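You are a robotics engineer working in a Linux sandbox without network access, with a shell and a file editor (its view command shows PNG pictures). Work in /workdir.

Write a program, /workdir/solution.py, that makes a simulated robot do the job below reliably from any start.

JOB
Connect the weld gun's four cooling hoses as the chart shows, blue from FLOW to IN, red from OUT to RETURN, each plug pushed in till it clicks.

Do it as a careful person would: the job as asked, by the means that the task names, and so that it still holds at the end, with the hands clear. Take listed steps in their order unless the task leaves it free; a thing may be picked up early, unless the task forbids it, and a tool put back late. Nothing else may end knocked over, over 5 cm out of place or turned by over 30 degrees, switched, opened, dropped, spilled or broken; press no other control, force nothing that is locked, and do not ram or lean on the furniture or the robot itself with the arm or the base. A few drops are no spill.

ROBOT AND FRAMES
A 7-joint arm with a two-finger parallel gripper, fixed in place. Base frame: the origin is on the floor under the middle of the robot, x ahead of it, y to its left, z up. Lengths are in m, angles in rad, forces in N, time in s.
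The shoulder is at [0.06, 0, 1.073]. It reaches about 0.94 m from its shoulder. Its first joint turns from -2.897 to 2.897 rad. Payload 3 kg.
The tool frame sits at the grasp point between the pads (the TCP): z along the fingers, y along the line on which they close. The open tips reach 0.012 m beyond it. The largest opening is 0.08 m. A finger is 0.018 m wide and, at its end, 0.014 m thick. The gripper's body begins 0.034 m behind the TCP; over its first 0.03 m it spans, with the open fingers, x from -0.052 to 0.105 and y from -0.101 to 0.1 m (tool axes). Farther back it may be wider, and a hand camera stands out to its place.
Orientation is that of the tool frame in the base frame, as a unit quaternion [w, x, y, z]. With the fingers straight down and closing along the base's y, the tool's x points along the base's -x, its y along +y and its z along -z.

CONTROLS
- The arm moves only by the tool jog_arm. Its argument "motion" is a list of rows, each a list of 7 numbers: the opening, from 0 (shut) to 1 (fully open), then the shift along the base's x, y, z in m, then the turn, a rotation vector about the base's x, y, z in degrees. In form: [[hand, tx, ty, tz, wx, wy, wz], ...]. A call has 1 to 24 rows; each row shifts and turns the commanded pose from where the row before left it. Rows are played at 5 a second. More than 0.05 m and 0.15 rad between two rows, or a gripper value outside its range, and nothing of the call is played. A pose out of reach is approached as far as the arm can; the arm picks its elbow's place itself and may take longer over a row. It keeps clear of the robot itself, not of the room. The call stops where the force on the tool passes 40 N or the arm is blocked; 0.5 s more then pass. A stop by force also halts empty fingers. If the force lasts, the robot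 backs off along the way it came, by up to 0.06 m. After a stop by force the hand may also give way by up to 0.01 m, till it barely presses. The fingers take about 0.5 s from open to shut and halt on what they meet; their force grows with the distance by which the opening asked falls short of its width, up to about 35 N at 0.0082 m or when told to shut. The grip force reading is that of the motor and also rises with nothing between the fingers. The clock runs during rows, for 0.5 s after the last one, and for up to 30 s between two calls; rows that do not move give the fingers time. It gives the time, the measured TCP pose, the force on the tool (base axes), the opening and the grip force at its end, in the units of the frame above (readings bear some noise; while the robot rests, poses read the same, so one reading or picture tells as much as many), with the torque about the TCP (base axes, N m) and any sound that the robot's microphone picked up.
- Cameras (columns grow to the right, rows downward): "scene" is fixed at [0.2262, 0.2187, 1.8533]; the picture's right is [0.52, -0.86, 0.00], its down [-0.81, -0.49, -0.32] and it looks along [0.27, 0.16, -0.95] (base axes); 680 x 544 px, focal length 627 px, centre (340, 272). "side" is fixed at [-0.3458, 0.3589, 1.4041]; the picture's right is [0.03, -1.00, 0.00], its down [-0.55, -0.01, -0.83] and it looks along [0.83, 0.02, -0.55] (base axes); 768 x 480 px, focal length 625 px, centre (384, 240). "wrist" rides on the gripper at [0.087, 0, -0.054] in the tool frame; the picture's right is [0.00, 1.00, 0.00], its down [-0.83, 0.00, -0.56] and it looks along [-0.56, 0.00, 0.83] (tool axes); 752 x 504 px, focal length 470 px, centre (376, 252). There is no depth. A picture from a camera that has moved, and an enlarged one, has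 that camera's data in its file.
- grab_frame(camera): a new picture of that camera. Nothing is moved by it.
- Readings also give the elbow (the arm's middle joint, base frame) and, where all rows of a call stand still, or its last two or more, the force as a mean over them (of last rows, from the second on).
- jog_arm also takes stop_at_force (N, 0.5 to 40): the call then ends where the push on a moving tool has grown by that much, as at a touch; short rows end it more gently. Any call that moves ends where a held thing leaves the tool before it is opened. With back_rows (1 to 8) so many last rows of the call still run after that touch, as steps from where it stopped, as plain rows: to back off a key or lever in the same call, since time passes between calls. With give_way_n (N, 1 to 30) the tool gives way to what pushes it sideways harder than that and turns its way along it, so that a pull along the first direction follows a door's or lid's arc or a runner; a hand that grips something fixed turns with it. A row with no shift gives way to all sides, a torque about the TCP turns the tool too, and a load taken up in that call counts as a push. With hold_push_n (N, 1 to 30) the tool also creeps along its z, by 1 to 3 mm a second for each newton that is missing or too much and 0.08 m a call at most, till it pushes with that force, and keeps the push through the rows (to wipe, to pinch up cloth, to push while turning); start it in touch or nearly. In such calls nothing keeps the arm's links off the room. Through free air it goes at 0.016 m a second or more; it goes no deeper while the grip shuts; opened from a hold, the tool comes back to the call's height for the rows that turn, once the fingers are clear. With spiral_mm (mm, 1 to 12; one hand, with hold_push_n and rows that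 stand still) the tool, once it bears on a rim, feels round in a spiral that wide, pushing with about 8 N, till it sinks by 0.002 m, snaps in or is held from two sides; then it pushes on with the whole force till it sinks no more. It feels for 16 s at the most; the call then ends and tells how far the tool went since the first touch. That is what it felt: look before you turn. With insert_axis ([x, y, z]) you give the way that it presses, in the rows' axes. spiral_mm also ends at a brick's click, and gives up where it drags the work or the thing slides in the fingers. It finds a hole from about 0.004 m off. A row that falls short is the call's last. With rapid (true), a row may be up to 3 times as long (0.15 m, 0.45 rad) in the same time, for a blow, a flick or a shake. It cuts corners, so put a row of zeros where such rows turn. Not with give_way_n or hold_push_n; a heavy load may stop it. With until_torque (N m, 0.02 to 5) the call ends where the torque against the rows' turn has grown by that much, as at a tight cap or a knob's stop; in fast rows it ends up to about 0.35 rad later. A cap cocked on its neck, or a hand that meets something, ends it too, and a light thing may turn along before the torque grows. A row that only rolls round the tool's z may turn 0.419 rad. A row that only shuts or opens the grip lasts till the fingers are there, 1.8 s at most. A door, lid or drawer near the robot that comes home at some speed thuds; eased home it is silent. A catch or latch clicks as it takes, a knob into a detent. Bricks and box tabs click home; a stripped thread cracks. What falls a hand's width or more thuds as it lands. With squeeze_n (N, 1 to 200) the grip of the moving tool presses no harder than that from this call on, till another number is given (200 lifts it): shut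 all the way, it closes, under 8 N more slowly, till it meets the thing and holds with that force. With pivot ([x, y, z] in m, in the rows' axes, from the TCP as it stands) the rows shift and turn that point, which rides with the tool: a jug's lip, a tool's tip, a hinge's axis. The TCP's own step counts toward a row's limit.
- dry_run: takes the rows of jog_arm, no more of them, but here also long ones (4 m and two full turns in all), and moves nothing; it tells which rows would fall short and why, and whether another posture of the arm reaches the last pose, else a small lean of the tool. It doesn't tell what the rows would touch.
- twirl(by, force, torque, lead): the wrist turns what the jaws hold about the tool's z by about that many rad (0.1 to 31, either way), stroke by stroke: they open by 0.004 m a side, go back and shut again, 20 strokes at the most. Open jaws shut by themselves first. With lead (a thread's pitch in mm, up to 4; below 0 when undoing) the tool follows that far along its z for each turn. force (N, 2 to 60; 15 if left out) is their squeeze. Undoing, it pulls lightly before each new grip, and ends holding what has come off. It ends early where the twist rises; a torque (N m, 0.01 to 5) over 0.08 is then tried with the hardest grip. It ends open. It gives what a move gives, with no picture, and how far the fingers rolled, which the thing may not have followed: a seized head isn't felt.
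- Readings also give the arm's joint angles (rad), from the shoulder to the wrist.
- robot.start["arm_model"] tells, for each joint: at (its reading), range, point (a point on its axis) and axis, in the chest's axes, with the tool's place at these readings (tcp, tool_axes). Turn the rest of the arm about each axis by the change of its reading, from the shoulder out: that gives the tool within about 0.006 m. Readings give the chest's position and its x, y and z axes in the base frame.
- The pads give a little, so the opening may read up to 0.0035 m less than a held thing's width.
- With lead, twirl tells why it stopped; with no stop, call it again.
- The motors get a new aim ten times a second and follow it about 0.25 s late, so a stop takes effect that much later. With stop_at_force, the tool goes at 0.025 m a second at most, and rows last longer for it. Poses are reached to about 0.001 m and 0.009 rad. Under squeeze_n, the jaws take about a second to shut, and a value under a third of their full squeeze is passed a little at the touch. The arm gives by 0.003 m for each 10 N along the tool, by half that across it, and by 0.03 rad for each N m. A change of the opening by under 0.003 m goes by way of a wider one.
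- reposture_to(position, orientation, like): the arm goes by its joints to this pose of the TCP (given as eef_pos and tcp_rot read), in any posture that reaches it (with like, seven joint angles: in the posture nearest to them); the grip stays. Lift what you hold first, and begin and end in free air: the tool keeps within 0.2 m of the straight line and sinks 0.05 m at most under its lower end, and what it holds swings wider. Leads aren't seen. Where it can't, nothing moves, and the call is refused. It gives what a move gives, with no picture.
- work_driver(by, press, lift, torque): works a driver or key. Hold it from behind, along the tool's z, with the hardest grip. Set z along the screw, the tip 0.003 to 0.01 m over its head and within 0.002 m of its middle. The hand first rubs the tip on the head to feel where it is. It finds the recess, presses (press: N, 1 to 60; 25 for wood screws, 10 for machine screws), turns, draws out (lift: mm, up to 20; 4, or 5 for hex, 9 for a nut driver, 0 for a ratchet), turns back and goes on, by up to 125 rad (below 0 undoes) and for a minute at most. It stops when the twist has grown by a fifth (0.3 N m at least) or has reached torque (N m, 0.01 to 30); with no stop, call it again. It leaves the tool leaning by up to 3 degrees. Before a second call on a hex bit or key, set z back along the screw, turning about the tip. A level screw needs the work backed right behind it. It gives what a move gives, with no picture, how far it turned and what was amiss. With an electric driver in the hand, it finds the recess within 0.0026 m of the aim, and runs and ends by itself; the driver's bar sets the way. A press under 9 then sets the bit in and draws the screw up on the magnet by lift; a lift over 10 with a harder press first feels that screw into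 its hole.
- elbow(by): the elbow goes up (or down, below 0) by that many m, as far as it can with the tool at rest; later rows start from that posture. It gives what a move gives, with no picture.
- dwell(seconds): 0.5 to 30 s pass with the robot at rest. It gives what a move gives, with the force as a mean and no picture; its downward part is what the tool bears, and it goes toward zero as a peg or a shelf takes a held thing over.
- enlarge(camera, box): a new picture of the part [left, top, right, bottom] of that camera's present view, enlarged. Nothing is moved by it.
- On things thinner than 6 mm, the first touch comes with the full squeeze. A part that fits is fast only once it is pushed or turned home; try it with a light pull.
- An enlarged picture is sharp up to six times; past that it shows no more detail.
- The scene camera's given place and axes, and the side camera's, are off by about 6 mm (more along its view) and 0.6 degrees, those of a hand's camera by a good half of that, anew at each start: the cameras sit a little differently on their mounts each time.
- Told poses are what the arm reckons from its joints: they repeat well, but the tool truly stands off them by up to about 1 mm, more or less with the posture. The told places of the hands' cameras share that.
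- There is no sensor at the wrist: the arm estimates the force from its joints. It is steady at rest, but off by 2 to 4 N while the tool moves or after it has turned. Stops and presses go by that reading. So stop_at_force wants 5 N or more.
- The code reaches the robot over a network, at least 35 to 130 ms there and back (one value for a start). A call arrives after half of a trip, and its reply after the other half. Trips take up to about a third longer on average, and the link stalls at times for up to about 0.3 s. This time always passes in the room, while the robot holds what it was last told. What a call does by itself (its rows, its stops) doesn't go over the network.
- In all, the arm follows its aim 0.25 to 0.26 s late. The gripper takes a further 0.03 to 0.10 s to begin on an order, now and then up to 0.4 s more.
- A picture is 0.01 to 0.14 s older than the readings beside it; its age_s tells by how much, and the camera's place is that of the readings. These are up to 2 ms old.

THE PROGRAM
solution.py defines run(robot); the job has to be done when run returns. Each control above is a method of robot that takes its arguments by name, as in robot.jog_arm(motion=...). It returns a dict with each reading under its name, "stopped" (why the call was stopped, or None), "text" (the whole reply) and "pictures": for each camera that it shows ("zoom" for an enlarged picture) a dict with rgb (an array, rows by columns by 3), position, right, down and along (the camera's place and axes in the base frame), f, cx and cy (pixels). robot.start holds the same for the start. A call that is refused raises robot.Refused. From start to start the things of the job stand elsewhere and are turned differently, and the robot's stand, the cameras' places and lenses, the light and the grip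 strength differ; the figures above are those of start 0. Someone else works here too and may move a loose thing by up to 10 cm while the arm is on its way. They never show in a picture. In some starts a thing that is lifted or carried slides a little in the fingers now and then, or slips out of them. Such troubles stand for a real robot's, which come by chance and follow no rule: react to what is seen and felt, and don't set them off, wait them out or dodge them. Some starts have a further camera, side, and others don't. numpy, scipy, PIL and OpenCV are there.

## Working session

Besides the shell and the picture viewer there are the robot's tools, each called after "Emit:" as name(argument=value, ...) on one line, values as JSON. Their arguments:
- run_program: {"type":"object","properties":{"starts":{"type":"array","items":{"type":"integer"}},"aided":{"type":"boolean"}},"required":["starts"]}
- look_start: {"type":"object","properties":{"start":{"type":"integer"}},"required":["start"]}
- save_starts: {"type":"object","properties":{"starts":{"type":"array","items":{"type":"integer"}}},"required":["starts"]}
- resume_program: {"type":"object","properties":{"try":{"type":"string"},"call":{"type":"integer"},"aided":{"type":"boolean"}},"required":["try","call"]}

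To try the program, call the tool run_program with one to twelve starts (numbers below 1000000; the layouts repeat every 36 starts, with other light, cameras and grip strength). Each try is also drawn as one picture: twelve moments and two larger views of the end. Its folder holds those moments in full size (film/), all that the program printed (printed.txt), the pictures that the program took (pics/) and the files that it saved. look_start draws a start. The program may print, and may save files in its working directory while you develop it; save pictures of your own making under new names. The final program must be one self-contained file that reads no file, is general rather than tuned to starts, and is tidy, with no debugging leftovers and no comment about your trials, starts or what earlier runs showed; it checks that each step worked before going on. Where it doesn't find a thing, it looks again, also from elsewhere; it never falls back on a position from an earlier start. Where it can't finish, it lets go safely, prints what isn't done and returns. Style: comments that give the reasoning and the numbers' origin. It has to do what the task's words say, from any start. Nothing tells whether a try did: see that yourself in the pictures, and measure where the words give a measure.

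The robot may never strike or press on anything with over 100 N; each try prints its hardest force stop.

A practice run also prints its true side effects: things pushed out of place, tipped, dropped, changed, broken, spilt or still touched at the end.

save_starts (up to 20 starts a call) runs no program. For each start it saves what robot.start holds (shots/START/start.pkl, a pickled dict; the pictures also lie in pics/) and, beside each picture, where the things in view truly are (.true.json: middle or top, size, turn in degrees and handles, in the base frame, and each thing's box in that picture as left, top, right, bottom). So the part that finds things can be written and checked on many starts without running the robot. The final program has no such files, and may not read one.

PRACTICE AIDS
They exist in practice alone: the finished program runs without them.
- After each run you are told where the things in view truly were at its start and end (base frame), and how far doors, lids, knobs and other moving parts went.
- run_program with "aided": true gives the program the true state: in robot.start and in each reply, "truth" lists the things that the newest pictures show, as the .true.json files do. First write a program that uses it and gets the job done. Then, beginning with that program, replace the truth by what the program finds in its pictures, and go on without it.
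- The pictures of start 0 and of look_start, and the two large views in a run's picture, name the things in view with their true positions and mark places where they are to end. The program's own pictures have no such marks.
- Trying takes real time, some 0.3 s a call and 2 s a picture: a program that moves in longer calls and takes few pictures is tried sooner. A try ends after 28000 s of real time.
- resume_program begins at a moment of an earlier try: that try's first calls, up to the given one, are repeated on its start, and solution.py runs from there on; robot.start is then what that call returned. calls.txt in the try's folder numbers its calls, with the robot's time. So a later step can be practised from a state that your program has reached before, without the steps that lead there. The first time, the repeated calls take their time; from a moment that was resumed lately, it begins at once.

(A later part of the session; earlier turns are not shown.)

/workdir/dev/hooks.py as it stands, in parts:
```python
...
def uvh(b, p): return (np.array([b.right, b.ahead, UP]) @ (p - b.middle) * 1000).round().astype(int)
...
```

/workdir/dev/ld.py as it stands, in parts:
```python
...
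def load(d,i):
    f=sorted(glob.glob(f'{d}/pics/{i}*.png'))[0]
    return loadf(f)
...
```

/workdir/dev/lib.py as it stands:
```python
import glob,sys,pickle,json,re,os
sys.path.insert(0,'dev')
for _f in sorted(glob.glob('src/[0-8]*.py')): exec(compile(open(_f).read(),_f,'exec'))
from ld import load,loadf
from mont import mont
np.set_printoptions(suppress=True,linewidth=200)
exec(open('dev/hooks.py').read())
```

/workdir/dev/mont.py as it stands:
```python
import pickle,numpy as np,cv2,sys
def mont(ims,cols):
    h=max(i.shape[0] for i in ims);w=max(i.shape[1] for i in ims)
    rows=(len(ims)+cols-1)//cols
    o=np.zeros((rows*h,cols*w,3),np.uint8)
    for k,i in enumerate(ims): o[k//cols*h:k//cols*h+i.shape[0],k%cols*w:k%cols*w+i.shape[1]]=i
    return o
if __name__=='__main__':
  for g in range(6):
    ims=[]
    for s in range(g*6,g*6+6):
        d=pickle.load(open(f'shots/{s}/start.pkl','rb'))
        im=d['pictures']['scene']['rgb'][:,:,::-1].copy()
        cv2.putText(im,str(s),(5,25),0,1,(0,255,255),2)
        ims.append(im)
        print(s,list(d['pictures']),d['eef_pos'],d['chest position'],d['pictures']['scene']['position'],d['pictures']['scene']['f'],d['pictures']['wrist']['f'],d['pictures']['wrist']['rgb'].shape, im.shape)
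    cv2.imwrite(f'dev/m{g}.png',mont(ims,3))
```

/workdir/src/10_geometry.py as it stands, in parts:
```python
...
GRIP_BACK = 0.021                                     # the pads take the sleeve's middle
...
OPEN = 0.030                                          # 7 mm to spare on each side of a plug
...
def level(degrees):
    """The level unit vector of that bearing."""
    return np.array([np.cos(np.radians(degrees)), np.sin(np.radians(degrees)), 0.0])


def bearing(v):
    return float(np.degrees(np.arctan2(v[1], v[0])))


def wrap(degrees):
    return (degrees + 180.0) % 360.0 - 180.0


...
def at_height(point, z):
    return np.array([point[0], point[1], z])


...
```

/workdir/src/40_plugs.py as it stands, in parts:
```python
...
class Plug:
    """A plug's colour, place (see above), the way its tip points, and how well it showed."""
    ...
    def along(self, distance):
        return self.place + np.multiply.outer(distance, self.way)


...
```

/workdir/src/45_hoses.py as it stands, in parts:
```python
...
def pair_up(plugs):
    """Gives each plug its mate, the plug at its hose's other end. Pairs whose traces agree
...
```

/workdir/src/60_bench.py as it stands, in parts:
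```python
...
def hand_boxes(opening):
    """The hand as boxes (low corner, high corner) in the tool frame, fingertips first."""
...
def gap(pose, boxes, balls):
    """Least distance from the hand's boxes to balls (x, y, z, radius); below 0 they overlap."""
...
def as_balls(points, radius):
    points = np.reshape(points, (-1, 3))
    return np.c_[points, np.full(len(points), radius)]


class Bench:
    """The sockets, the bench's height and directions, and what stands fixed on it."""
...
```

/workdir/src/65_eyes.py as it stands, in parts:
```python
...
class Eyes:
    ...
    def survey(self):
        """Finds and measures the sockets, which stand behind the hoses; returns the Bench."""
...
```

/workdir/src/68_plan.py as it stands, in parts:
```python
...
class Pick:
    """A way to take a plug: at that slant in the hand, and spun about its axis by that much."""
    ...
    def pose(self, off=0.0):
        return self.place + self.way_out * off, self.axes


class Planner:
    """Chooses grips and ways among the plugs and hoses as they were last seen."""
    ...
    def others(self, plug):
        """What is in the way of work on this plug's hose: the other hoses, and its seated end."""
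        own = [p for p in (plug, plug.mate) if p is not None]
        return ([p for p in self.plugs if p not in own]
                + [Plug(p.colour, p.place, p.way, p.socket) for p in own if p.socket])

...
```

```bash
cd /workdir && ls runs | tail -30 && ls runs/011_start14 && cat runs/011_start14/log.txt | head -220 && cat dev/looks.py dev/t11.py dev/ld.py
```

```text
003_start0
004_start0
005_start0
006_start0
007_start10
007_start11
007_start14
007_start16
007_start2
007_start25
007_start28
007_start29
007_start3
007_start5
007_start6
007_start8
008_start0
009_start1
009_start10
009_start14
009_start2
009_start3
009_start4
010_start3
011_start1
011_start10
011_start14
011_start16
011_start2
011_start4
calls.txt
film
film.png
log.txt
look01.pkl
look02.pkl
look03.pkl
look04.pkl
look05.pkl
look06.pkl
look07.pkl
look08.pkl
look09.pkl
look10.pkl
look11.pkl
look12.pkl
look13.pkl
look14.pkl
look15.pkl
look16.pkl
look17.pkl
look18.pkl
look19.pkl
look20.pkl
look21.pkl
look22.pkl
look23.pkl
look24.pkl
look25.pkl
look26.pkl
look27.pkl
look28.pkl
look29.pkl
look30.pkl
look31.pkl
look32.pkl
look33.pkl
look34.pkl
look35.pkl
look36.pkl
look37.pkl
look38.pkl
look39.pkl
look40.pkl
look41.pkl
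look42.pkl
look43.pkl
look44.pkl
look45.pkl
look46.pkl
look47.pkl
look48.pkl
look49.pkl
look50.pkl
pics
printed.txt
solution.py
survey.pkl
 survey [0.6734 0.3904 0.7415] -134.9 [ 5.5  3.  -5.3  3.  -2.  -2.3] 5 [0.01 0.  ]
== ('red', 'transformer OUT', 'RETURN 1') 21.2
  look 1 call 26
     0 red [-395 -188    6] head 178 dip -1 sc 0.92 mate 1
     1 red [ -14 -188    6] head -2 dip -3 sc 0.92 mate 0
     2 red [  85 -204    7] head -169 dip -4 sc 0.80 end [ 426 -130    4]
     3 blue [-290  -87    7] head 175 dip -2 sc 0.92 mate 4
     4 blue [  91 -108    6] head -5 dip -1 sc 0.87 mate 3
     5 blue [ -11 -123    7] head -177 dip -2 sc 0.65 end [330 -77   7]
   picks [(0, 42.0, 0, 0.0), (2, 42.0, 0, 0.0), (0, 35.0, 0, 0.7), (2, 35.0, 0, 0.7), (1, 42.0, 0, 2.0), (1, 35.0, 0, 2.7)]
   heading 130 sides [(-160, 1.13), (-170, 1.14), (-150, 1.17), (-180, 1.2), (-140, 1.29), (-190, 1.29)]
   refit [ 0.3 -0.7  1.1] 0.5 1.0
   hold 35 slant 40.7 back 20.4 shallow 9.5 y -0.3 res 0.42 0.0149 [0.9 0.5 0.2 2.2 1.2 0.6 0.8]
   heading 130 sides [(-160, 1.11), (-170, 1.12), (-150, 1.16), (-180, 1.18), (-140, 1.27), (-190, 1.27)]
   hold 39 slant 40.4 back 19.4 shallow 10.5 y -0.5 res 0.38 0.0149 [-1.3 -1.   2.1  1.8 -0.   0.6  1.6]
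   SEAT transformer OUT [ 1.2  0.5 -2. ] [-0.0001, -0.0004, -0.0067] [-2.3, 1.9, -2.3]
== ('red', 'RETURN 1', 'transformer OUT') 64.8
  look 2 call 52
     0 red transformer OUT mate 1
     1 red [ -12 -177   11] head -69 dip 48 sc 0.91 mate 0
     2 red [  85 -204    8] head -169 dip -5 sc 0.87 end [ 426 -129    2]
     3 blue [-290  -87    8] head 175 dip -2 sc 0.92 mate 4
     4 blue [  90 -109    8] head -6 dip -2 sc 0.89 mate 3
     5 blue [ -12 -123   11] head -178 dip -7 sc 0.54 end [329 -75   2]
   picks [(1, 42.0, 0, 0.0), (1, 42.0, -15, 0.03), (1, 42.0, 15, 0.03), (1, 42.0, -30, 0.11), (1, 42.0, 30, 0.11), (1, 35.0, 0, 0.7)]
   heading 22 sides [(-60, 1.21), (-70, 1.25), (-80, 1.5), (-90, 1.86), (-100, 2.35)]
   refit [0.1 0.  0.6] 1.3 1.0
   hold 61 slant 41.0 back 21.6 shallow 4.0 y -0.5 res 0.06 0.0149 [ 0.6  0.4 -0.1  2.2  0.2  0.4 -0.8]
   heading 22 sides [(-60, 2.34), (-70, 2.65), (-80, 2.97), (-90, 3.33), (-100, 3.81)]
   hold 64 slant 41.2 back 21.8 shallow 5.0 y -0.7 res 0.06 0.0149 [-0.2  1.1  0.9  1.8 -0.1  0.1 -1.1]
   SEAT RETURN 1 [ 0.2  0.7 -1.5] [-0.0001, -0.0002, -0.0063] [-0.4, 0.1, -0.4]
== ('red', 'gun OUT', 'RETURN 2') 105.8
  look 3 call 77
     0 red transformer OUT end [-388  126   21]
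     1 red RETURN 1 end [  72 -127  362]
     2 red [  85 -204    8] head -169 dip -4 sc 0.92 mate 3
     3 red [ 457 -125    7] head 11 dip 0 sc 0.91 mate 2
     4 blue [366 -73   7] head 5 dip -2 sc 0.92 mate 6
     5 blue [  90 -109    7] head -6 dip -2 sc 0.90 end [-256  -86    0]
     6 blue [ -12 -121    8] head 180 dip -1 sc 0.73 mate 4
   picks [(3, 42.0, 0, 0.0), (3, 35.0, 0, 0.7), (2, 42.0, 0, 2.0), (2, 35.0, 0, 2.7)]
   heading 70 sides [(-20, 1.7), (-30, 1.85), (-40, 2.1), (-50, 2.47), (-60, 2.99), (-190, 3.21)]
      dry 79 would fall short: row 12, 13 (row 12: the arm is stretched; short by 0.023 m and 0.07 rad; no clear posture re
      dry 80 would fall short: row 13 (row 13: the arm is stretched; short by 0.011 m and 0.0 rad; no clear posture reaches
   refit [-0.5 -0.   1.1] 2.3 1.0
   hold 88 slant 39.7 back 21.1 shallow 8.3 y -0.9 res 0.54 0.015 [ 0.1  1.1 -0.1  1.2 -0.9  0.4 -1.7]
   heading 70 sides [(-20, 1.67), (-30, 1.82), (-40, 2.07), (-50, 2.45), (-60, 2.97), (-190, 3.44)]
      dry 89 would fall short: row 8, 9 (row 8: the arm is stretched; short by 0.026 m and 0.07 rad; no clear posture reach
      dry 90 would fall short: row 9 (row 9: the arm is stretched; short by 0.024 m and 0.0 rad; no clear posture reaches t
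   hold 94 slant 38.9 back 20.1 shallow 9.4 y -1.1 res 0.54 0.015 [-0.1  1.2  0.5  1.   0.5  1.1 -1.8]
   SEAT gun OUT [-0.2  0.1 -0.9] [-0.0001, -0.0001, -0.0123] [1.3, 1.2, -1.2]
== ('red', 'RETURN 2', 'gun OUT') 150.7
  look 4 call 107
     0 red transformer OUT end [-134   75  124]
     1 red RETURN 1 end [-152  167    0]
     2 red gun OUT mate 3
     3 red [  98 -185   10] head -63 dip 41 sc 0.90 mate 2
     4 blue [366 -73   7] head 5 dip -2 sc 0.92 mate 5
     5 blue [ -12 -122    9] head -178 dip -4 sc 0.75 mate 4
     6 blue [  89 -108    7] head -5 dip -2 sc 0.64 mate 7
     7 blue [-295  -85    3] head 176 dip -4 sc 0.64 mate 6
   picks [(3, 42.0, 0, 0.0), (3, 42.0, -15, 0.03), (3, 42.0, 15, 0.03), (3, 42.0, -30, 0.11), (3, 42.0, 30, 0.11), (3, 35.0, 0, 0.7)]
   heading 169 sides [(-90, 1.48), (-80, 1.86), (-100, 1.97), (-110, 2.18), (-70, 2.38)]
   refit [ 0.4 -0.   0.3] 1.0 1.0
   hold 116 slant 37.2 back 21.2 shallow 6.6 y -0.5 res 0.07 0.0148 [ 0.4  0.5 -0.   2.  -0.   0.6 -0.9]
   heading 169 sides [(-100, 2.5), (-110, 2.54), (-90, 2.81), (-80, 3.26), (-70, 3.66)]
   hold 120 slant 34.6 back 20.8 shallow 7.1 y -0.3 res 0.11 0.015 [ 0.6  0.8 -0.1  1.4  2.5  0.1 -2.5]
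   SEAT RETURN 2 [ 0.6  0.1 -0.8] [-0.0003, -0.0002, -0.0065] [1.3, 0.2, -3.0]
== ('blue', 'FLOW 1', 'transformer IN') 193.5
  look 5 call 133
     0 red transformer OUT end [-399  132   13]
     1 red RETURN 1 end [  68 -123  360]
     2 red gun OUT end [ -9 115 149]
     3 red RETURN 2 end [ 72 -36 340]
     4 blue [366 -73   7] head 5 dip -1 sc 0.92 mate 6
     5 blue [  90 -109    8] head -6 dip -2 sc 0.91 end [-256  -89    4]
     6 blue [ -11 -121    8] head -180 dip -1 sc 0.75 mate 4
   picks []
  look 6 call 141
     2 red gun OUT end [-30 -26 228]
     3 red RETURN 2 end [-95 -82 348]
     4 blue [  90 -109    8] head -5 dip -1 sc 0.93 mate 5
     5 blue [-290  -87    8] head 175 dip -2 sc 0.85 mate 4
     6 blue [366 -72   6] head 7 dip 2 sc 0.77 mate 7
     7 blue [ -12 -122    9] head -179 dip -2 sc 0.72 mate 6
   picks []
draw [283 -88   4] [-205.    0. -205.] [ 279 -200   12] [-225.    0. -225.] 0 0.9554263565891469
== ('blue', 'FLOW 1', 'transformer IN') 244.9
  look 7 call 160
     0 red transformer OUT end [-397  137   20]
     1 red RETURN 1 end [  71 -125  361]
     2 red gun OUT end [-10 113 147]
     3 red RETURN 2 end [  71 -125  361]
     4 blue [ 359 -194    7] head 12 dip 2 sc 0.92 mate 6
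     5 blue [  90 -109    8] head -6 dip -3 sc 0.91 end [-254  -87    1]
     6 blue [ -30 -157    7] head 162 dip 3 sc 0.91 mate 4
   picks [(4, 42.0, 0, 0.0), (4, 35.0, 0, 0.7), (6, 42.0, 0, 2.0), (6, 35.0, 0, 2.7)]
   heading 40 sides [(-70, 2.25), (-60, 2.28), (-80, 2.29), (-50, 2.39), (-40, 2.5), (-30, 2.63)]
   refit [-0.4 -0.1  1.4] 2.5 1.0
   hold 169 slant 39.6 back 20.8 shallow 9.2 y -0.3 res 0.63 0.015 [ 0.3  0.8 -0.3  1.7 -1.4  0.2 -1.1]
   heading 40 sides [(-70, 1.89), (-60, 2.03), (-50, 2.15), (-80, 2.2), (-40, 2.37), (-30, 2.58)]
   hold 173 slant 46.1 back 21.0 shallow -9.3 y -0.0 res 0.51 0.015 [ 1.3  0.8 -0.8  2.   2.1  0.8 -2.1]
   SEAT FLOW 1 [  1.3  10.2 -32.3] [0.001, 0.0089, -0.0209] [3.5, -0.7, -2.2]
   hold 177 slant 41.5 back 20.0 shallow 9.5 y -0.4 res 0.13 0.015 [ 1.2  0.8 -0.7  1.9  1.9  0.7 -1.9]
   SEAT FLOW 1 [ 0.2  0.8 -0.9] [-0.0001, -0.0002, -0.0065] [3.7, -0.5, -4.6]
== ('blue', 'transformer IN', 'FLOW 1') 311.7
      gone? transformer OUT [0.26 0.14 0.29]
      gone? FLOW 1 [0.48 0.36 0.57]
trying again: no plug shows any more in transformer OUT
== ('red', 'transformer OUT', 'RETURN 1') 324.7
  look 8 call 200
     0 red RETURN 1 end [-192  -31  113]
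     1 red gun OUT end [245 171  95]
     2 red RETURN 2 end [206 132 124]
     3 blue FLOW 1 mate 6
     4 blue [  90 -109    8] head -4 dip 1 sc 0.92 mate 5
     5 blue [-289  -87    8] head 175 dip 0 sc 0.91 mate 4
     6 blue [-237  -99   14] head -138 dip 46 sc 0.78 mate 3
   picks []
  look 9 call 208
     0 red RETURN 1 end [-193  -33  114]
     3 blue FLOW 1 mate 6
     4 blue [  90 -109    8] head -5 dip -2 sc 0.95 mate 5
     5 blue [-290  -87    8] head 175 dip 0 sc 0.86 mate 4
     6 blue [-237  -99   13] head -139 dip 48 sc 0.70 mate 3
   picks []
draw [-195  -35  134] [-156.   62. -156.] [-104 -155   45] [-155.   62. -155.] 0 0.2790697674418605
      call 214 360.6 jog_arm  {'heard': 'pop'} [0.6, -0.3, 0.6] [0.5168, 0.5058, 0.9458]
      gone? FLOW 1 [0.15 0.23 0.53]
  look 10 call 227
     0 red RETURN 1 mate 4
     3 blue FLOW 1 mate 6
     4 red [-127 -217    8] head -130 dip 28 sc 0.92 mate 0
     5 blue [  90 -109    7] head -6 dip -3 sc 0.92 mate 7
     6 blue [-241 -115    9] head -135 dip 30 sc 0.88 mate 3
     7 blue [-291  -86    7] head 175 dip -1 sc 0.87 mate 5
== ('red', 'transformer OUT', 'RETURN 1') 386.9
      gone? FLOW 1 [0.16 0.32 0.47]
  look 11 call 235
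     0 red RETURN 1 mate 4
     1 red gun OUT end [241 162  97]
     2 red RETURN 2 end [208 130 122]
     3 blue FLOW 1 mate 7
     4 red [-126 -217    8] head -130 dip 27 sc 0.92 mate 0
     5 blue [  90 -109    7] head -6 dip -4 sc 0.92 mate 6
     6 blue [-290  -86    8] head 175 dip -3 sc 0.90 mate 5
     7 blue [-241 -114    8] head -136 dip 32 sc 0.86 mate 3
   picks [(4, 42.0, 0, 0.0), (4, 42.0, -15, 0.03), (4, 42.0, 15, 0.03), (4, 35.0, 0, 0.7), (4, 35.0, -15, 0.73), (4, 35.0, 15, 0.73)]
   heading -158 sides [(-110, 0.72), (-120, 0.73), (-100, 0.74), (-130, 0.76), (-140, 0.82), (-150, 0.89)]
   refit [-0.3 -0.4  1.2] 2.1 1.0
   hold 244 slant 29.4 back 17.1 shallow 12.3 y -0.5 res 0.21 0.0146 [0.6 0.4 0.  2.2 0.2 0.8 0.4]
   heading -158 sides [(-110, 0.79), (-120, 0.8), (-100, 0.82), (-130, 0.84), (-90, 0.88), (-140, 0.9)]
   hold 247 slant 28.9 back 17.6 shallow 12.2 y -0.6 res 0.15 0.0146 [ 1.9  1.2 -1.1  2.2 -0.1 -0.5  1.2]
   SEAT transformer OUT [ 0.1  1.4 -3.9] [-0.0014, 0.0021, -0.0159] [-0.6, 1.4, -2.0]
== ('blue', 'transformer IN', 'FLOW 1') 428.5
      gone? transformer OUT [0.57 0.41 0.55]
      gone? FLOW 1 [0.54 0.27 0.42]
  look 12 call 260
     2 red gun OUT end [ 73 -89 295]
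     3 red RETURN 2 end [206 131 123]
     4 blue FLOW 1 mate 7
     5 blue [  90 -109    6] head -4 dip 1 sc 0.92 mate 6
     6 blue [-290  -87    7] head 174 dip 1 sc 0.91 mate 5
     7 blue [-241 -115    8] head -135 dip 31 sc 0.88 mate 4
   picks [(7, 35.0, 30, 1.06), (7, 42.0, 30, 1.44), (7, 35.0, 15, 1.65)]
   heading 159 sides [(-170, 1.17), (-160, 1.45)]
   refit [ 0.  -0.9  0.8] 1.0 0.875
   hold 269 slant 36.1 back 21.0 shallow 5.4 y 0.7 res 0.56 0.0151 [ 0.8  0.5  0.1  2.1  0.8  0.4 -0.2]
   heading 159 sides [(-170, 1.15), (-160, 1.49)]
   hold 272 slant 39.1 back 20.9 shallow 1.6 y -0.2 res 0.68 0.0151 [ 1.6  1.2 -0.9  1.4 -0.1  1.   1.8]
   SEAT transformer IN [-3.3  3.5 -2.3] [-0.0038, 0.003, -0.0142] [-0.1, -0.7, -1.3]
== ('blue', 'FLOW 2', 'gun IN') 472.2
      gone? gun OUT [0.54]
      gone? RETURN 2 [0.35]
      gone? FLOW 1 [0.38 0.36 0.46]
      gone? transformer IN [0.29 0.32 0.56]
  look 13 call 285
     2 red gun OUT end [367 207  29]
     3 red RETURN 2 end [  -7 -107  336]
     6 blue [-290  -87    8] head 175 dip -2 sc 0.92 mate 7
     7 blue [  90 -108    6] head -4 dip 2 sc 0.91 mate 6
   picks []
      gone? transformer IN [0.29 0.32 0.56 0.45]
  look 14 call 293
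     2 red gun OUT end [-26 -23 226]
     3 red RETURN 2 end [  65 -120  317]
     6 blue [  90 -109    7] head -6 dip -2 sc 0.95 mate 7
     7 blue [-290  -87    8] head 174 dip -1 sc 0.90 mate 6
   picks []
trying again: no hose for FLOW 2 can be seen where the hand can take it
== ('blue', 'FLOW 2', 'gun IN') 499.3
      gone? RETURN 1 [0.56 0.54 0.14]
      gone? RETURN 2 [0.38]
      gone? FLOW 1 [0.43 0.42 0.45]
  look 15 call 303
     2 red gun OUT end [367 210  31]
     3 red RETURN 2 end [146 133 110]
     6 blue [-290  -87    7] head 175 dip -1 sc 0.92 mate 7
     7 blue [  90 -108    6] head -3 dip 3 sc 0.91 mate 6
   picks []
  look 16 call 311
     2 red gun OUT end [-31 -27 231]
     3 red RETURN 2 end [-122 -115  299]
     6 blue [  90 -109    8] head -5 dip -2 sc 0.95 mate 7
     7 blue [-290  -87    8] head 175 dip -1 sc 0.87 mate 6
   picks []
trying again: no hose for FLOW 2 can be seen where the hand can take it
== ('blue', 'FLOW 2', 'gun IN') 526.2
      gone? RETURN 2 [0.36]
      gone? FLOW 1 [0.43 0.3  0.5 ]
  look 17 call 321
     2 red gun OUT end [373 202  23]
     3 red RETURN 2 end [124 122 111]
     6 blue [-290  -87    7] head 174 dip 0 sc 0.92 mate 7
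     7 blue [  90 -108    6] head -4 dip 2 sc 0.91 mate 6
   picks []
  look 18 call 329
     2 red gun OUT end [-28 -24 226]
     3 red RETURN 2 end [-123 -115  299]
     6 blue [  90 -109    8] head -6 dip -2 sc 0.95 mate 7
# looks.py rundir scale k...
exec(open('dev/lib.py').read())
d=sys.argv[1];sc=float(sys.argv[2]);ims=[]
s,mt,cast=pickle.load(open(d+'/survey.pkl','rb'))
def look_pics(d,k):
    F=sorted(glob.glob(d+'/pics/*wrist.json'),key=lambda f:int(os.path.basename(f).split('_')[0]));pos=[np.array(json.load(open(f))['position']) for f in F];i=0;prev=[]
    for kk in range(1,k+1):
        cl,places,plugs=pickle.load(open(d+'/look%02d.pkl'%kk,'rb'))
        got=prev[:len(places)-3] if len(places)>3 else []
        for pl in places[len(got):]:
            while norm(pos[i]-pl)>2e-4: i+=1
            got.append(F[i][:-5]+'.png');i+=1
        prev=got
    return cl,got,plugs
for k in sys.argv[3:]:
    cl,fs,plugs=look_pics(d,int(k))
    for f in fs:
        p=loadf(f);v=View(p,cast,mt);im=p['rgb'][:,:,::-1].copy()
        for i,(c,pl,w,so,hose) in enumerate(plugs):
            if len(hose): cv2.polylines(im,[v.pixels(hose).round().astype(np.int32)],False,(0,255,0),1)
            cv2.putText(im,str(i),tuple(v.pixels(pl+w*.02).astype(int).tolist()),0,.6,(0,255,255),2)
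        cv2.putText(im,'%s look %s'%(os.path.basename(f),k),(5,20),0,.6,(0,255,255),2)
        ims.append(cv2.resize(im,None,fx=sc,fy=sc,interpolation=cv2.INTER_AREA))
cv2.imwrite('dev/v1.png',mont(ims,3))
exec(open('dev/lib.py').read())
out=pickle.load(open('dev/surv.pkl','rb'))
B={}
for d,(s,m,c) in list(out.items())+[(d,pickle.load(open(d,'rb'))) for d in glob.glob('runs/*/survey.pkl')]:
    b=Bench(s);B[(round(b.middle@b.right,2),round(b.middle@b.ahead,2))]=b
M=pickle.load(open('shots/0/start.pkl','rb'))['arm_model']
at=np.array(M['at']);rg=np.array(M['range']);P=np.array(M['point'])+[0,0,1.073];A=np.array(M['axis'])
def fk(q):
    p=np.array(M['tcp'])+[0,0,1.073];R=np.array(M['tool_axes']).T
    T=Rotation.from_rotvec(A*(q-at)[:,None]).as_matrix()
    for k in range(6,-1,-1): p=P[k]+T[k]@(p-P[k]);R=T[k]@R
    return p,R
def ik(pose):
    az=np.radians(bearing(pose[0]-SHOULDER));best=None
    for j5 in (0,-1,1):
        q0=np.array([az,.7,0,1.6,j5,.6,np.clip(np.radians(wrap(bearing(SHOULDER-pose[0])-bearing(pose[1][:,0])))-j5,-3,2)])
        def e(q):
            p,R=fk(q);return np.r_[(p-pose[0])*1000,rotvec(R@pose[1].T)*300,q[2]*.3]
        r=least_squares(e,q0,bounds=rg.T,max_nfev=40)
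        if best is None or r.cost<best.cost: best=r
    return best.x,norm(best.fun[:6])
for k,b in sorted(B.items()):
    o=[]
    for side in (-170,-160,-150,-140,-130):
        q,e=ik(Hold(39,.006).pose(stance(b.sockets['transformer IN']-.003*UP,0,90,b.front+90+side)));o.append('%d:%.0f j4 %.2f j7 %.2f'%(side,e,q[3],q[6]))
    print([float(x) for x in k],*o,sep=' | ')
b=B[k];pl=[Plug('red',b.sockets[n],-UP,n) for n in ('transformer OUT','RETURN 1')]
for sl in (35,38,42,46,50):
    boxes=hand_boxes(OPEN);hard=np.vstack([b.fixed,as_balls([p.along(np.linspace(-.026,.006,5)) for p in pl],.008)])
    print(sl,[(s,round(1000*gap(Hold(sl,.006).pose(stance(b.sockets['transformer IN'],0,90,b.front+90+s)),boxes[2:],hard))) for s in range(-170,-30,10)])
import json,cv2,numpy as np,glob
def load(d,i):
    f=sorted(glob.glob(f'{d}/pics/{i}*.png'))[0]
    return loadf(f)
def loadf(f):
    p=json.load(open(f[:-4]+'.json'))
    p={k:(np.array(v) if isinstance(v,list) else v) for k,v in p.items()};p['rgb']=cv2.imread(f)[:,:,::-1].copy();p['name']=f;return p
```

View /workdir/runs/011_start14/film.png

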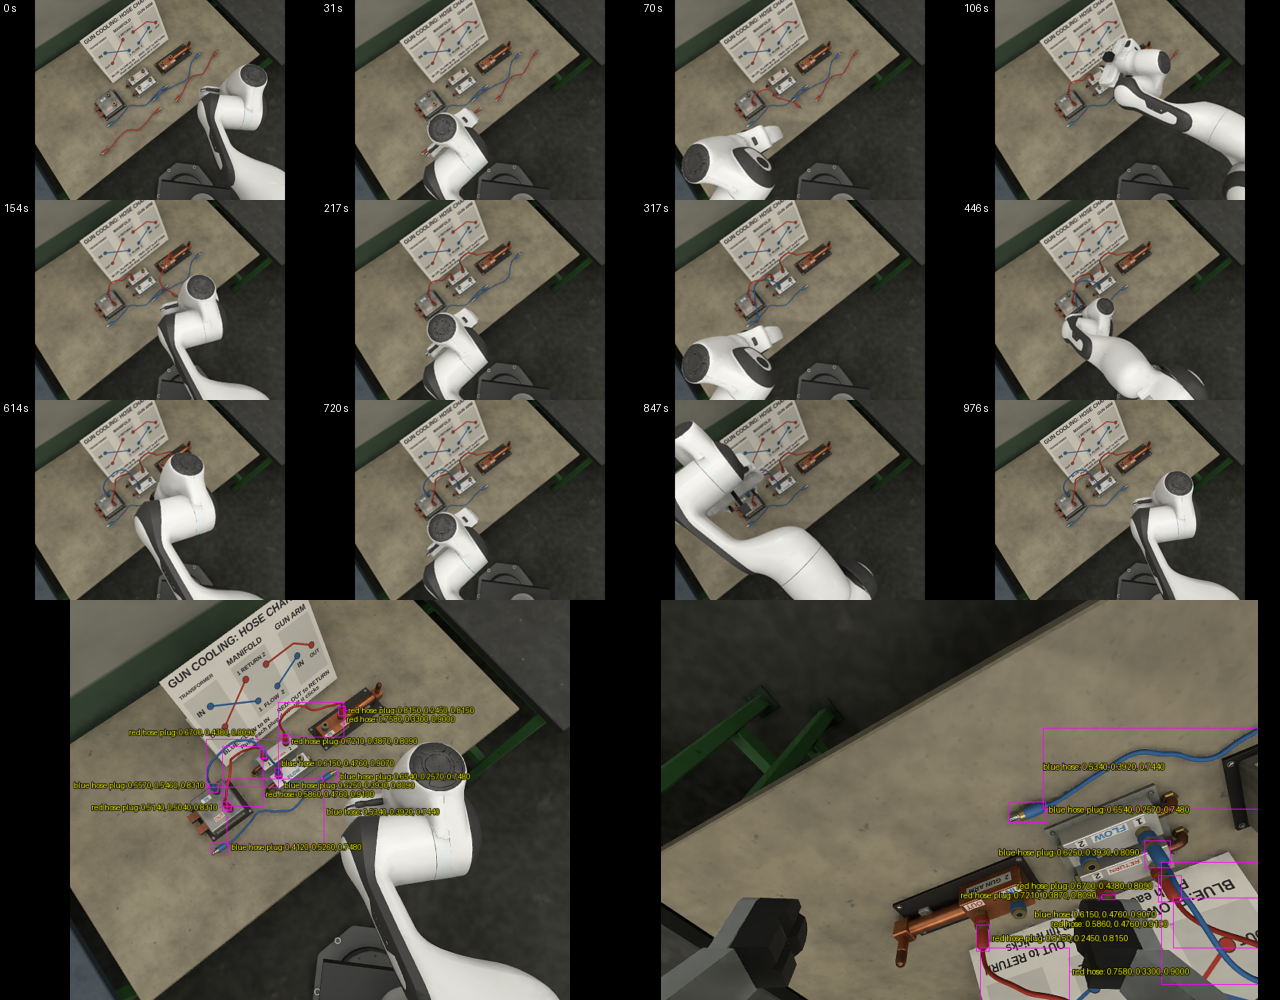

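```bash
cd /workdir && ls shots/14 shots/14/pics && python3 -c "
import json
t=json.load(open('shots/14/pics/000_scene.true.json'));print(json.dumps(t)[:2500])"; nproc
```

```text
shots/14:
pics
start.pkl

shots/14/pics:
000_scene.json
000_scene.png
000_scene.true.json
000_side.json
000_side.png
000_side.true.json
000_wrist.json
000_wrist.png
000_wrist.true.json
{"time_s": 0.0, "things": [{"name": "blue hose", "centre": [0.534, 0.392, 0.744], "corners": [[0.64, 0.272, 0.748], [0.64, 0.272, 0.748], [0.426, 0.51, 0.748], [0.426, 0.51, 0.748]], "top_z": 0.748, "box": [213, 243, 345, 333]}, {"name": "blue hose plug", "centre": [0.412, 0.526, 0.748], "size": [0.016, 0.016, 0.046], "yaw": -137.0, "tilt": 90, "foot_top_z": [0.74, 0.756], "box": [192, 330, 215, 347]}, {"name": "blue hose plug", "centre": [0.654, 0.257, 0.748], "size": [0.016, 0.016, 0.046], "yaw": -137.0, "tilt": 90, "foot_top_z": [0.74, 0.756], "box": [343, 230, 363, 246]}, {"name": "red hose", "centre": [0.396, 0.403, 0.744], "corners": [[0.509, 0.289, 0.748], [0.509, 0.289, 0.748], [0.281, 0.514, 0.748], [0.281, 0.514, 0.748]], "top_z": 0.748, "box": [197, 304, 329, 408]}, {"name": "red hose plug", "centre": [0.266, 0.529, 0.748], "size": [0.016, 0.016, 0.046], "yaw": -134.0, "tilt": 90, "foot_top_z": [0.74, 0.756], "box": [177, 405, 200, 424]}, {"name": "red hose plug", "centre": [0.524, 0.274, 0.748], "size": [0.016, 0.016, 0.046], "yaw": -134.0, "tilt": 90, "foot_top_z": [0.74, 0.756], "box": [327, 290, 347, 307]}, {"name": "blue hose", "centre": [0.717, 0.177, 0.744], "corners": [[0.6, 0.291, 0.748], [0.856, 0.099, 0.748], [0.856, 0.099, 0.748], [0.6, 0.291, 0.748]], "top_z": 0.748, "box": [334, 156, 438, 261]}, {"name": "blue hose plug", "centre": [0.584, 0.304, 0.748], "size": [0.016, 0.016, 0.046], "yaw":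 -126.0, "tilt": 90, "foot_top_z": [0.74, 0.756], "box": [318, 258, 336, 277]}, {"name": "blue hose plug", "centre": [0.873, 0.086, 0.748], "size": [0.016, 0.016, 0.046], "yaw": -126.0, "tilt": 90, "foot_top_z": [0.74, 0.756], "box": [435, 142, 452, 159]}, {"name": "red hose", "centre": [0.749, 0.083, 0.744], "corners": [[0.614, 0.169, 0.748], [0.883, -0.005, 0.748], [0.883, -0.005, 0.748], [0.614, 0.169, 0.748]], "top_z": 0.748, "box": [394, 150, 487, 261]}, {"name": "red hose plug", "centre": [0.596, 0.18, 0.748], "size": [0.016, 0.016, 0.046], "yaw": -122.0, "tilt": 90, "foot_top_z": [0.74, 0.756], "box": [379, 259, 397, 279]}, {"name": "red hose plug", "centre": [0.9, -0.016, 0.748], "size": [0.016, 0.016, 0.046], "yaw": -122.0, "tilt": 90, "foot_top_z": [0.74, 0.756], "box": [484, 135, 500, 153]}]}
2
```

```bash
cd /workdir && grep -v "gone?\| end \[" runs/011_start16/log.txt | cut -c1-170 | head -150
```

```text
 survey [0.4959 0.4253 0.7413] -134.9 [ 0.1  0.4  5.  -2.  -2.   0.3] 5 [-0. -0.]
== ('red', 'transformer OUT', 'RETURN 1') 19.8
  look 1 call 26
     0 red [-348 -154    8] head -173 dip -4 sc 0.92 mate 1
     1 red [  29 -104    9] head 3 dip -3 sc 0.89 mate 0
     3 blue [-420 -229    8] head 179 dip -2 sc 0.92 mate 4
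     4 blue [ -39 -228    9] head -2 dip -4 sc 0.92 mate 3
   picks [(2, 42.0, 0, 0.0), (2, 35.0, 0, 0.7)]
   heading 130 sides [(-160, 1.28), (-150, 1.3), (-170, 1.31), (-180, 1.38), (-140, 1.4), (-190, 1.49)]
      dry 28 would fall short: row 9, 10, 11, 12 (row 9: the arm would meet the robot's body; short by 0.021 m and 0.052 ra
      dry 29 would fall short: row 8, 9, 10, 11, 12, 13 (row 8: the arm would meet the robot's body; short by 0.007 m and 0
   refit [-0.   0.2 -0.3] 1.8 1.0
   hold 37 slant 39.1 back 20.7 shallow 7.0 y -0.8 res 0.51 0.0149 [ 0.7  0.4 -0.3  2.4  0.8  1.1  0.3]
   heading 130 sides [(-160, 1.29), (-150, 1.32), (-170, 1.32), (-180, 1.4), (-140, 1.42), (-190, 1.51)]
      dry 38 would fall short: row 4, 5, 6, 7, 8, 9 (row 4: the arm would meet the robot's body; short by 0.01 m and 0.035 
      dry 39 would fall short: row 4, 5, 6, 7, 8, 9 (row 4: the arm would meet the robot's body; short by 0.018 m and 0.052
      dry 40 would fall short: row 5, 6, 7, 8, 9 (row 5: the arm would meet the robot's body; short by 0.054 m and 0.14 rad
      dry 41 would fall short: row 5, 6, 7, 8, 9 (row 5: the arm would meet the robot's body; short by 0.05 m and 0.122 rad
      dry 42 would fall short: row 4, 5, 6, 7, 8, 9 (row 4: the arm would meet the robot's body; short by 0.023 m and 0.087
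      dry 43 would fall short: row 4, 5, 6, 7 (row 4: the arm would meet the robot's body; short by 0.003 m and 0.0 rad; an
trying again: the plug sits in the hand so that it can't be seated
== ('red', 'transformer OUT', 'RETURN 1') 54.4
  look 2 call 56
     0 red [-348 -154    8] head -174 dip -3 sc 0.92 mate 1
     1 red [  29 -104    8] head 4 dip -1 sc 0.91 mate 0
     3 blue [ -39 -228    8] head -2 dip -1 sc 0.92 mate 4
     4 blue [-419 -229    8] head 178 dip 1 sc 0.92 mate 3
   picks [(2, 42.0, 0, 2.0), (2, 35.0, 0, 2.7)]
  look 3 call 64
     0 red [  29 -104    9] head 3 dip -2 sc 0.94 mate 2
     1 red [  28 -233   10] head -161 dip -4 sc 0.94 mate 3
     2 red [-348 -154    8] head -174 dip -1 sc 0.86 mate 0
     3 red [ 386 -108    8] head 17 dip -0 sc 0.77 mate 1
     4 blue [ -39 -228    9] head -2 dip -2 sc 0.93 mate 6
     5 blue [ -56 -123    9] head -177 dip -2 sc 0.92 mate 7
     6 blue [-419 -229    8] head 178 dip 1 sc 0.92 mate 4
     7 blue [322 -89   9] head 3 dip -2 sc 0.77 mate 5
   picks [(1, 42.0, 0, 2.0), (1, 35.0, 0, 2.7), (3, 42.0, 0, 2.71), (3, 35.0, 0, 3.53)]
   heading 130 sides [(-160, 1.28), (-150, 1.3), (-170, 1.31), (-180, 1.38), (-140, 1.4), (-190, 1.49)]
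      dry 66 would fall short: row 9, 10, 11 (row 9: the arm would meet the robot's body; short by 0.016 m and 0.035 rad; a
      dry 67 would fall short: row 8, 9, 10, 11 (row 8: the arm would meet the robot's body; short by 0.022 m and 0.07 rad;
   refit [ 0.3  0.5 -0.8] 0.8 1.0
   hold 75 slant 39.4 back 20.2 shallow 7.6 y -1.4 res 0.54 0.0147 [0.4 0.4 0.  2.4 0.6 1.  0.4]
   heading 130 sides [(-160, 1.31), (-150, 1.34), (-170, 1.34), (-180, 1.42), (-140, 1.44), (-190, 1.53)]
      dry 76 would fall short: row 4, 5, 6, 7, 8, 9 (row 4: the arm would meet the robot's body; short by 0.01 m and 0.035 
      dry 77 would fall short: row 4, 5, 6, 7, 8, 9 (row 4: the arm would meet the robot's body; short by 0.024 m and 0.07 
      dry 78 would fall short: row 5, 6, 7, 8, 9 (row 5: the arm would meet the robot's body; short by 0.051 m and 0.122 ra
      dry 79 would fall short: row 5, 6, 7, 8, 9 (row 5: the arm would meet the robot's body; short by 0.052 m and 0.122 ra
      dry 80 would fall short: row 4, 5, 6, 7, 8, 9 (row 4: the arm would meet the robot's body; short by 0.035 m and 0.122
      dry 81 would fall short: row 4, 5, 6, 7 (row 4: the arm would meet the robot's body; short by 0.003 m and 0.0 rad; an
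trying again: the plug sits in the hand so that it can't be seated
== ('red', 'transformer OUT', 'RETURN 1') 100.7
  look 4 call 94
     0 red [-348 -154    9] head -173 dip -4 sc 0.92 mate 1
     1 red [  29 -104    8] head 4 dip -0 sc 0.90 mate 0
     3 blue [-420 -229    8] head 178 dip -1 sc 0.92 mate 4
     4 blue [ -39 -228    8] head -2 dip -2 sc 0.92 mate 3
   picks []
  look 5 call 102
     0 red [  28 -235    9] head -160 dip -4 sc 0.93 mate 3
     1 red [  29 -104    9] head 3 dip -2 sc 0.92 mate 2
     2 red [-348 -154    8] head -174 dip -1 sc 0.86 mate 1
     3 red [ 385 -108    8] head 16 dip -0 sc 0.77 mate 0
     4 blue [-420 -229    8] head 178 dip -1 sc 0.92 mate 6
     5 blue [ -57 -123    9] head -177 dip -3 sc 0.92 mate 7
     6 blue [ -39 -228    9] head -2 dip -2 sc 0.91 mate 4
     7 blue [322 -88   8] head 3 dip -2 sc 0.77 mate 5
   picks [(3, 42.0, 0, 2.78), (3, 35.0, 0, 3.56)]
   heading 130 sides [(-160, 1.28), (-150, 1.3), (-170, 1.31), (-180, 1.38), (-140, 1.4), (-190, 1.49)]
      dry 104 would fall short: row 13, 14, 15 (row 13: the arm would meet the robot's body; short by 0.016 m and 0.035 rad;
      dry 105 would fall short: row 12, 13, 14, 15, 16, 17 (row 12: the arm would meet the robot's body; short by 0.037 m an
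   refit [-0.3 -0.2  0.9] 1.5 1.0
   hold 113 slant 41.3 back 20.4 shallow 5.7 y 0.1 res 0.23 0.015 [ 0.3  0.6 -0.2  2.  -1.7  0.4 -0.8]
   heading 130 sides [(-160, 1.33), (-150, 1.35), (-170, 1.36), (-180, 1.43), (-140, 1.45), (-190, 1.54)]
      dry 114 would fall short: row 9, 10, 11, 12, 13 (row 9: the arm would meet the robot's body; short by 0.027 m and 0.07
      dry 115 would fall short: row 7, 8, 9, 10, 11, 12, 13 (row 7: the arm would meet the robot's body; short by 0.009 m an
   hold 121 slant 41.6 back 18.3 shallow 7.8 y -0.7 res 0.10 0.0149 [-0.9 -1.1  2.   1.8  0.2  1.   1.8]
   SEAT transformer OUT [ 1.   0.2 -0.7] [-0.0003, 0.0003, -0.0093] [0.5, 0.6, 2.6]
== ('red', 'RETURN 1', 'transformer OUT') 169.6
  look 6 call 134
     0 red transformer OUT mate 3
     1 red [  29 -104    8] head 4 dip -2 sc 0.92 mate 2
     2 red [-348 -153    7] head -174 dip -1 sc 0.92 mate 1
     3 red [ -41 -170   14] head -89 dip 66 sc 0.67 mate 0
     4 blue [-420 -229    8] head 179 dip -1 sc 0.92 mate 5
     5 blue [ -39 -228    8] head -2 dip -2 sc 0.92 mate 4
   picks [(3, 42.0, 0, 0.0), (3, 42.0, -15, 0.03), (3, 42.0, 15, 0.03), (3, 42.0, -30, 0.11), (3, 42.0, 30, 0.11), (3, 42.0, -45, 0.25)]
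   heading 22 sides [(-60, 1.16), (-70, 1.22), (-80, 1.48), (-90, 1.85), (-100, 2.35)]
   refit [0.  0.3 0.6] 2.1 1.0
   hold 143 slant 38.8 back 20.7 shallow 5.6 y -0.8 res 0.44 0.015 [ 0.6  0.3  0.4  2.8  0.5 -0.4 -0.3]
   heading 22 sides [(-70, 2.21), (-80, 2.99), (-90, 3.36), (-100, 3.86)]
   hold 146 slant 39.1 back 20.8 shallow 6.1 y -0.7 res 0.36 0.015 [-0.3  1.   1.   1.9 -2.6  0.2  1.6]
   SEAT RETURN 1 [ 0.1  0.2 -1.2] [0.0, -0.0002, -0.006] [0.6, 0.1, 2.2]
== ('red', 'gun OUT', 'RETURN 2') 215.3
  look 7 call 159
     3 blue [322 -88   9] head 3 dip -3 sc 0.91 mate 4
     4 blue [ -57 -122    7] head -177 dip -0 sc 0.91 mate 3
   picks []
  look 8 call 167
     2 red [  29 -104    9] head 3 dip -3 sc 0.92 mate 3
     3 red [-348 -154    8] head -174 dip -2 sc 0.88 mate 2
     4 blue [ -57 -123    9] head -177 dip -2 sc 0.94 mate 7
     5 blue [-419 -229    8] head 179 dip -1 sc 0.92 mate 6
     6 blue [ -39 -228    9] head -2 dip -3 sc 0.90 mate 5
     7 blue [322 -89   9] head 3 dip -3 sc 0.77 mate 4
   picks []
draw [-280 -143    4] [-31.   0. -31.] [-279 -200   12] [-45.   0. -45.] 0 0.18604651162790697
== ('red', 'gun OUT', 'RETURN 2') 264.5
  look 9 call 186
     3 blue [322 -88   8] head 3 dip -2 sc 0.92 mate 4
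     4 blue [ -56 -128    8] head -175 dip -1 sc 0.89 mate 3
   picks []
  look 10 call 194
     2 red [ 13 -96  10] head 21 dip -3 sc 0.94 mate 3
     3 red [-347 -209    8] head -166 dip 2 sc 0.92 mate 2
     4 blue [-419 -229    8] head 179 dip -0 sc 0.92 mate 6
     5 blue [ -56 -128    9] head -174 dip -3 sc 0.90 mate 7
     6 blue [ -39 -228    9] head -2 dip -3 sc 0.90 mate 4
     7 blue [322 -89   9] head 3 dip -2 sc 0.77 mate 5
   picks [(3, 42.0, 0, 5.0), (3, 35.0, 0, 5.7)]
   heading 60 sides [(-20, 1.42), (-30, 1.5), (-40, 1.67), (-50, 1.95), (-190, 2.14), (-60, 2.35)]
   refit [ 0.2  0.5 -0.3] 1.7 1.0
      call 200 298.0 jog_arm stopped in row 11: the force on the tool changed by as much as was asked; the commanded po {} [-0.5, -2.0, 2.8] [0.1211, 0.5133, 0.7609]
trying again: the hand met something on its way down
== ('red', 'gun OUT', 'RETURN 2') 303.6
  look 11 call 211
     3 blue [322 -89   9] head 3 dip -4 sc 0.92 mate 4
     4 blue [ -56 -128    9] head -174 dip -2 sc 0.87 mate 3
   picks []
  look 12 call 219
     2 red [ 13 -96   9] head 21 dip -2 sc 0.94 mate 3
     3 red [-347 -209    8] head -166 dip 2 sc 0.77 mate 2
     4 blue [-419 -229    8] head 178 dip 0 sc 0.92 mate 6
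     5 blue [ -56 -128    9] head -174 dip -1 sc 0.91 mate 7
     6 blue [ -39 -227    9] head -2 dip -1 sc 0.91 mate 4
     7 blue [322 -88   9] head 3 dip -2 sc 0.77 mate 5
   picks [(3, 42.0, 0, 6.98), (3, 35.0, 0, 7.67)]
   heading 60 sides [(-20, 1.42), (-30, 1.5), (-40, 1.67), (-50, 1.95), (-190, 2.14), (-60, 2.35)]
   refit [ 0.2  0.5 -0.4] 1.8 1.0
      call 225 337.5 jog_arm stopped in row 11: the force on the tool changed by as much as was asked; the commanded po {} [2.3, -1.4, 1.5] [0.1215, 0.5127, 0.7613]
trying again: the hand met something on its way down
== ('red', 'gun OUT', 'RETURN 2') 343.2
  look 13 call 236
     3 blue [322 -88   9] head 3 dip -2 sc 0.92 mate 4
     4 blue [ -56 -128    8] head -175 dip 1 sc 0.88 mate 3
   picks []
  look 14 call 244
     2 red [ 13 -96   9] head 21 dip -3 sc 0.95 mate 3
     3 red [-347 -209    7] head -166 dip 3 sc 0.92 mate 2
     4 blue [-419 -229    7] head 179 dip -0 sc 0.92 mate 6
```

```bash
cd /workdir && cat > dev/t12.py <<'E'
exec(open('dev/lib.py').read())
d='runs/011_start14'
s,mt,cast=pickle.load(open(d+'/survey.pkl','rb'));b=Bench(s)
for n,p in s.items(): print(n,uvh(b,p))
def getplugs(d,k):
    cl,places,pl=pickle.load(open(d+'/look%02d.pkl'%k,'rb'));P=[]
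    for c,p,w,so,h in pl:
        q=Plug(c,p,w,so);q.hose=h;P.append(q)
    pair_up(P);return P
P=getplugs(d,14);pl=Planner(None,b,P);p=P[6]
oth=pl.others(p)
boxes=hand_boxes(OPEN)
hard=np.vstack([b.fixed,as_balls([q.along(np.linspace(-.026,.006,5)) for q in oth if q.socket],.008)])
for k in range(2,41,2):
    pt=at_height(p.hose[k],b.z+.004);al=level(bearing(p.hose[k+1]-p.hose[k-1]))
    pk=Pick(b,Plug('blue',pt+GRIP_BACK*al,al),0,0)
    print(k,uvh(b,p.hose[k]),round(wrap(bearing(al)-b.front-90)),pk.possible,[round(1000*gap(pk.pose(),boxes[i:i+1],hard)) for i in range(10)])
E
python3 dev/t12.py
```

```text
FLOW 1 [-36 -32  61]
FLOW 2 [ 36 -32  61]
RETURN 1 [-36  32  61]
RETURN 2 [36 32 61]
gun IN [147  -2  67]
gun OUT [203  -2  66]
transformer IN [-192   27   84]
transformer OUT [-192  -32   84]
2 [  40 -104    6] -176 True [7, 51, 5, 53, -18, 6, 40, 54, 49, 25]
4 [  24 -107    5] -171 True [9, 53, 7, 55, -11, 6, 38, 57, 56, 27]
6 [   9 -109    4] -168 True [11, 54, 10, 56, -6, -10, 37, 59, 62, 28]
8 [  -7 -113    5] -168 True [16, 58, 14, 61, -18, -23, 40, 62, 70, 29]
10 [ -23 -116    3] -171 True [18, 61, 16, 63, -18, -23, 44, 63, 74, 28]
12 [ -38 -119    4] -168 True [21, 64, 19, 66, -14, -18, 44, 67, 75, 28]
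14 [ -54 -120    1] -180 True [23, 67, 20, 69, -15, -20, 54, 55, 53, 30]
16 [ -69 -118    2] 156 True [20, 62, 18, 64, -18, -18, 60, 19, 13, 32]
18 [ -83 -109    3] 146 True [14, 58, 15, 60, -18, -20, 57, 11, 6, 31]
20 [ -96 -100    2] 146 True [14, 58, 12, 58, -18, -20, 50, -4, 4, 31]
22 [-109  -91    1] 137 True [15, 39, 7, 41, -18, -18, 51, -11, -12, 29]
24 [-120  -80    2] 140 True [12, 25, 0, 28, 1, -4, 49, -12, -16, 14]
26 [-134  -71    3] 162 True [15, 17, 16, 23, 12, 12, 37, -7, -3, 0]
28 [-149  -72    4] -165 True [-4, 21, -6, 27, -12, -12, 29, 20, 24, -1]
30 [-164  -77    4] -162 True [-5, 22, -7, 27, -20, -25, 12, 23, 32, -1]
32 [-180  -80    3] -171 True [-3, 27, -6, 32, -20, -30, 7, 24, 25, -1]
34 [-196  -83    3] -168 True [-1, 29, -10, 33, -19, -24, 6, 26, 31, -1]
36 [-211  -87    4] -168 True [-3, 34, -9, 37, -12, -13, 7, 29, 39, -1]
38 [-227  -89    4] -171 True [-3, 37, -7, 40, -12, 0, 12, 31, 47, -1]
40 [-243  -91    6] -180 True [-5, 39, -6, 43, -12, 7, 20, 29, 53, -1]
```

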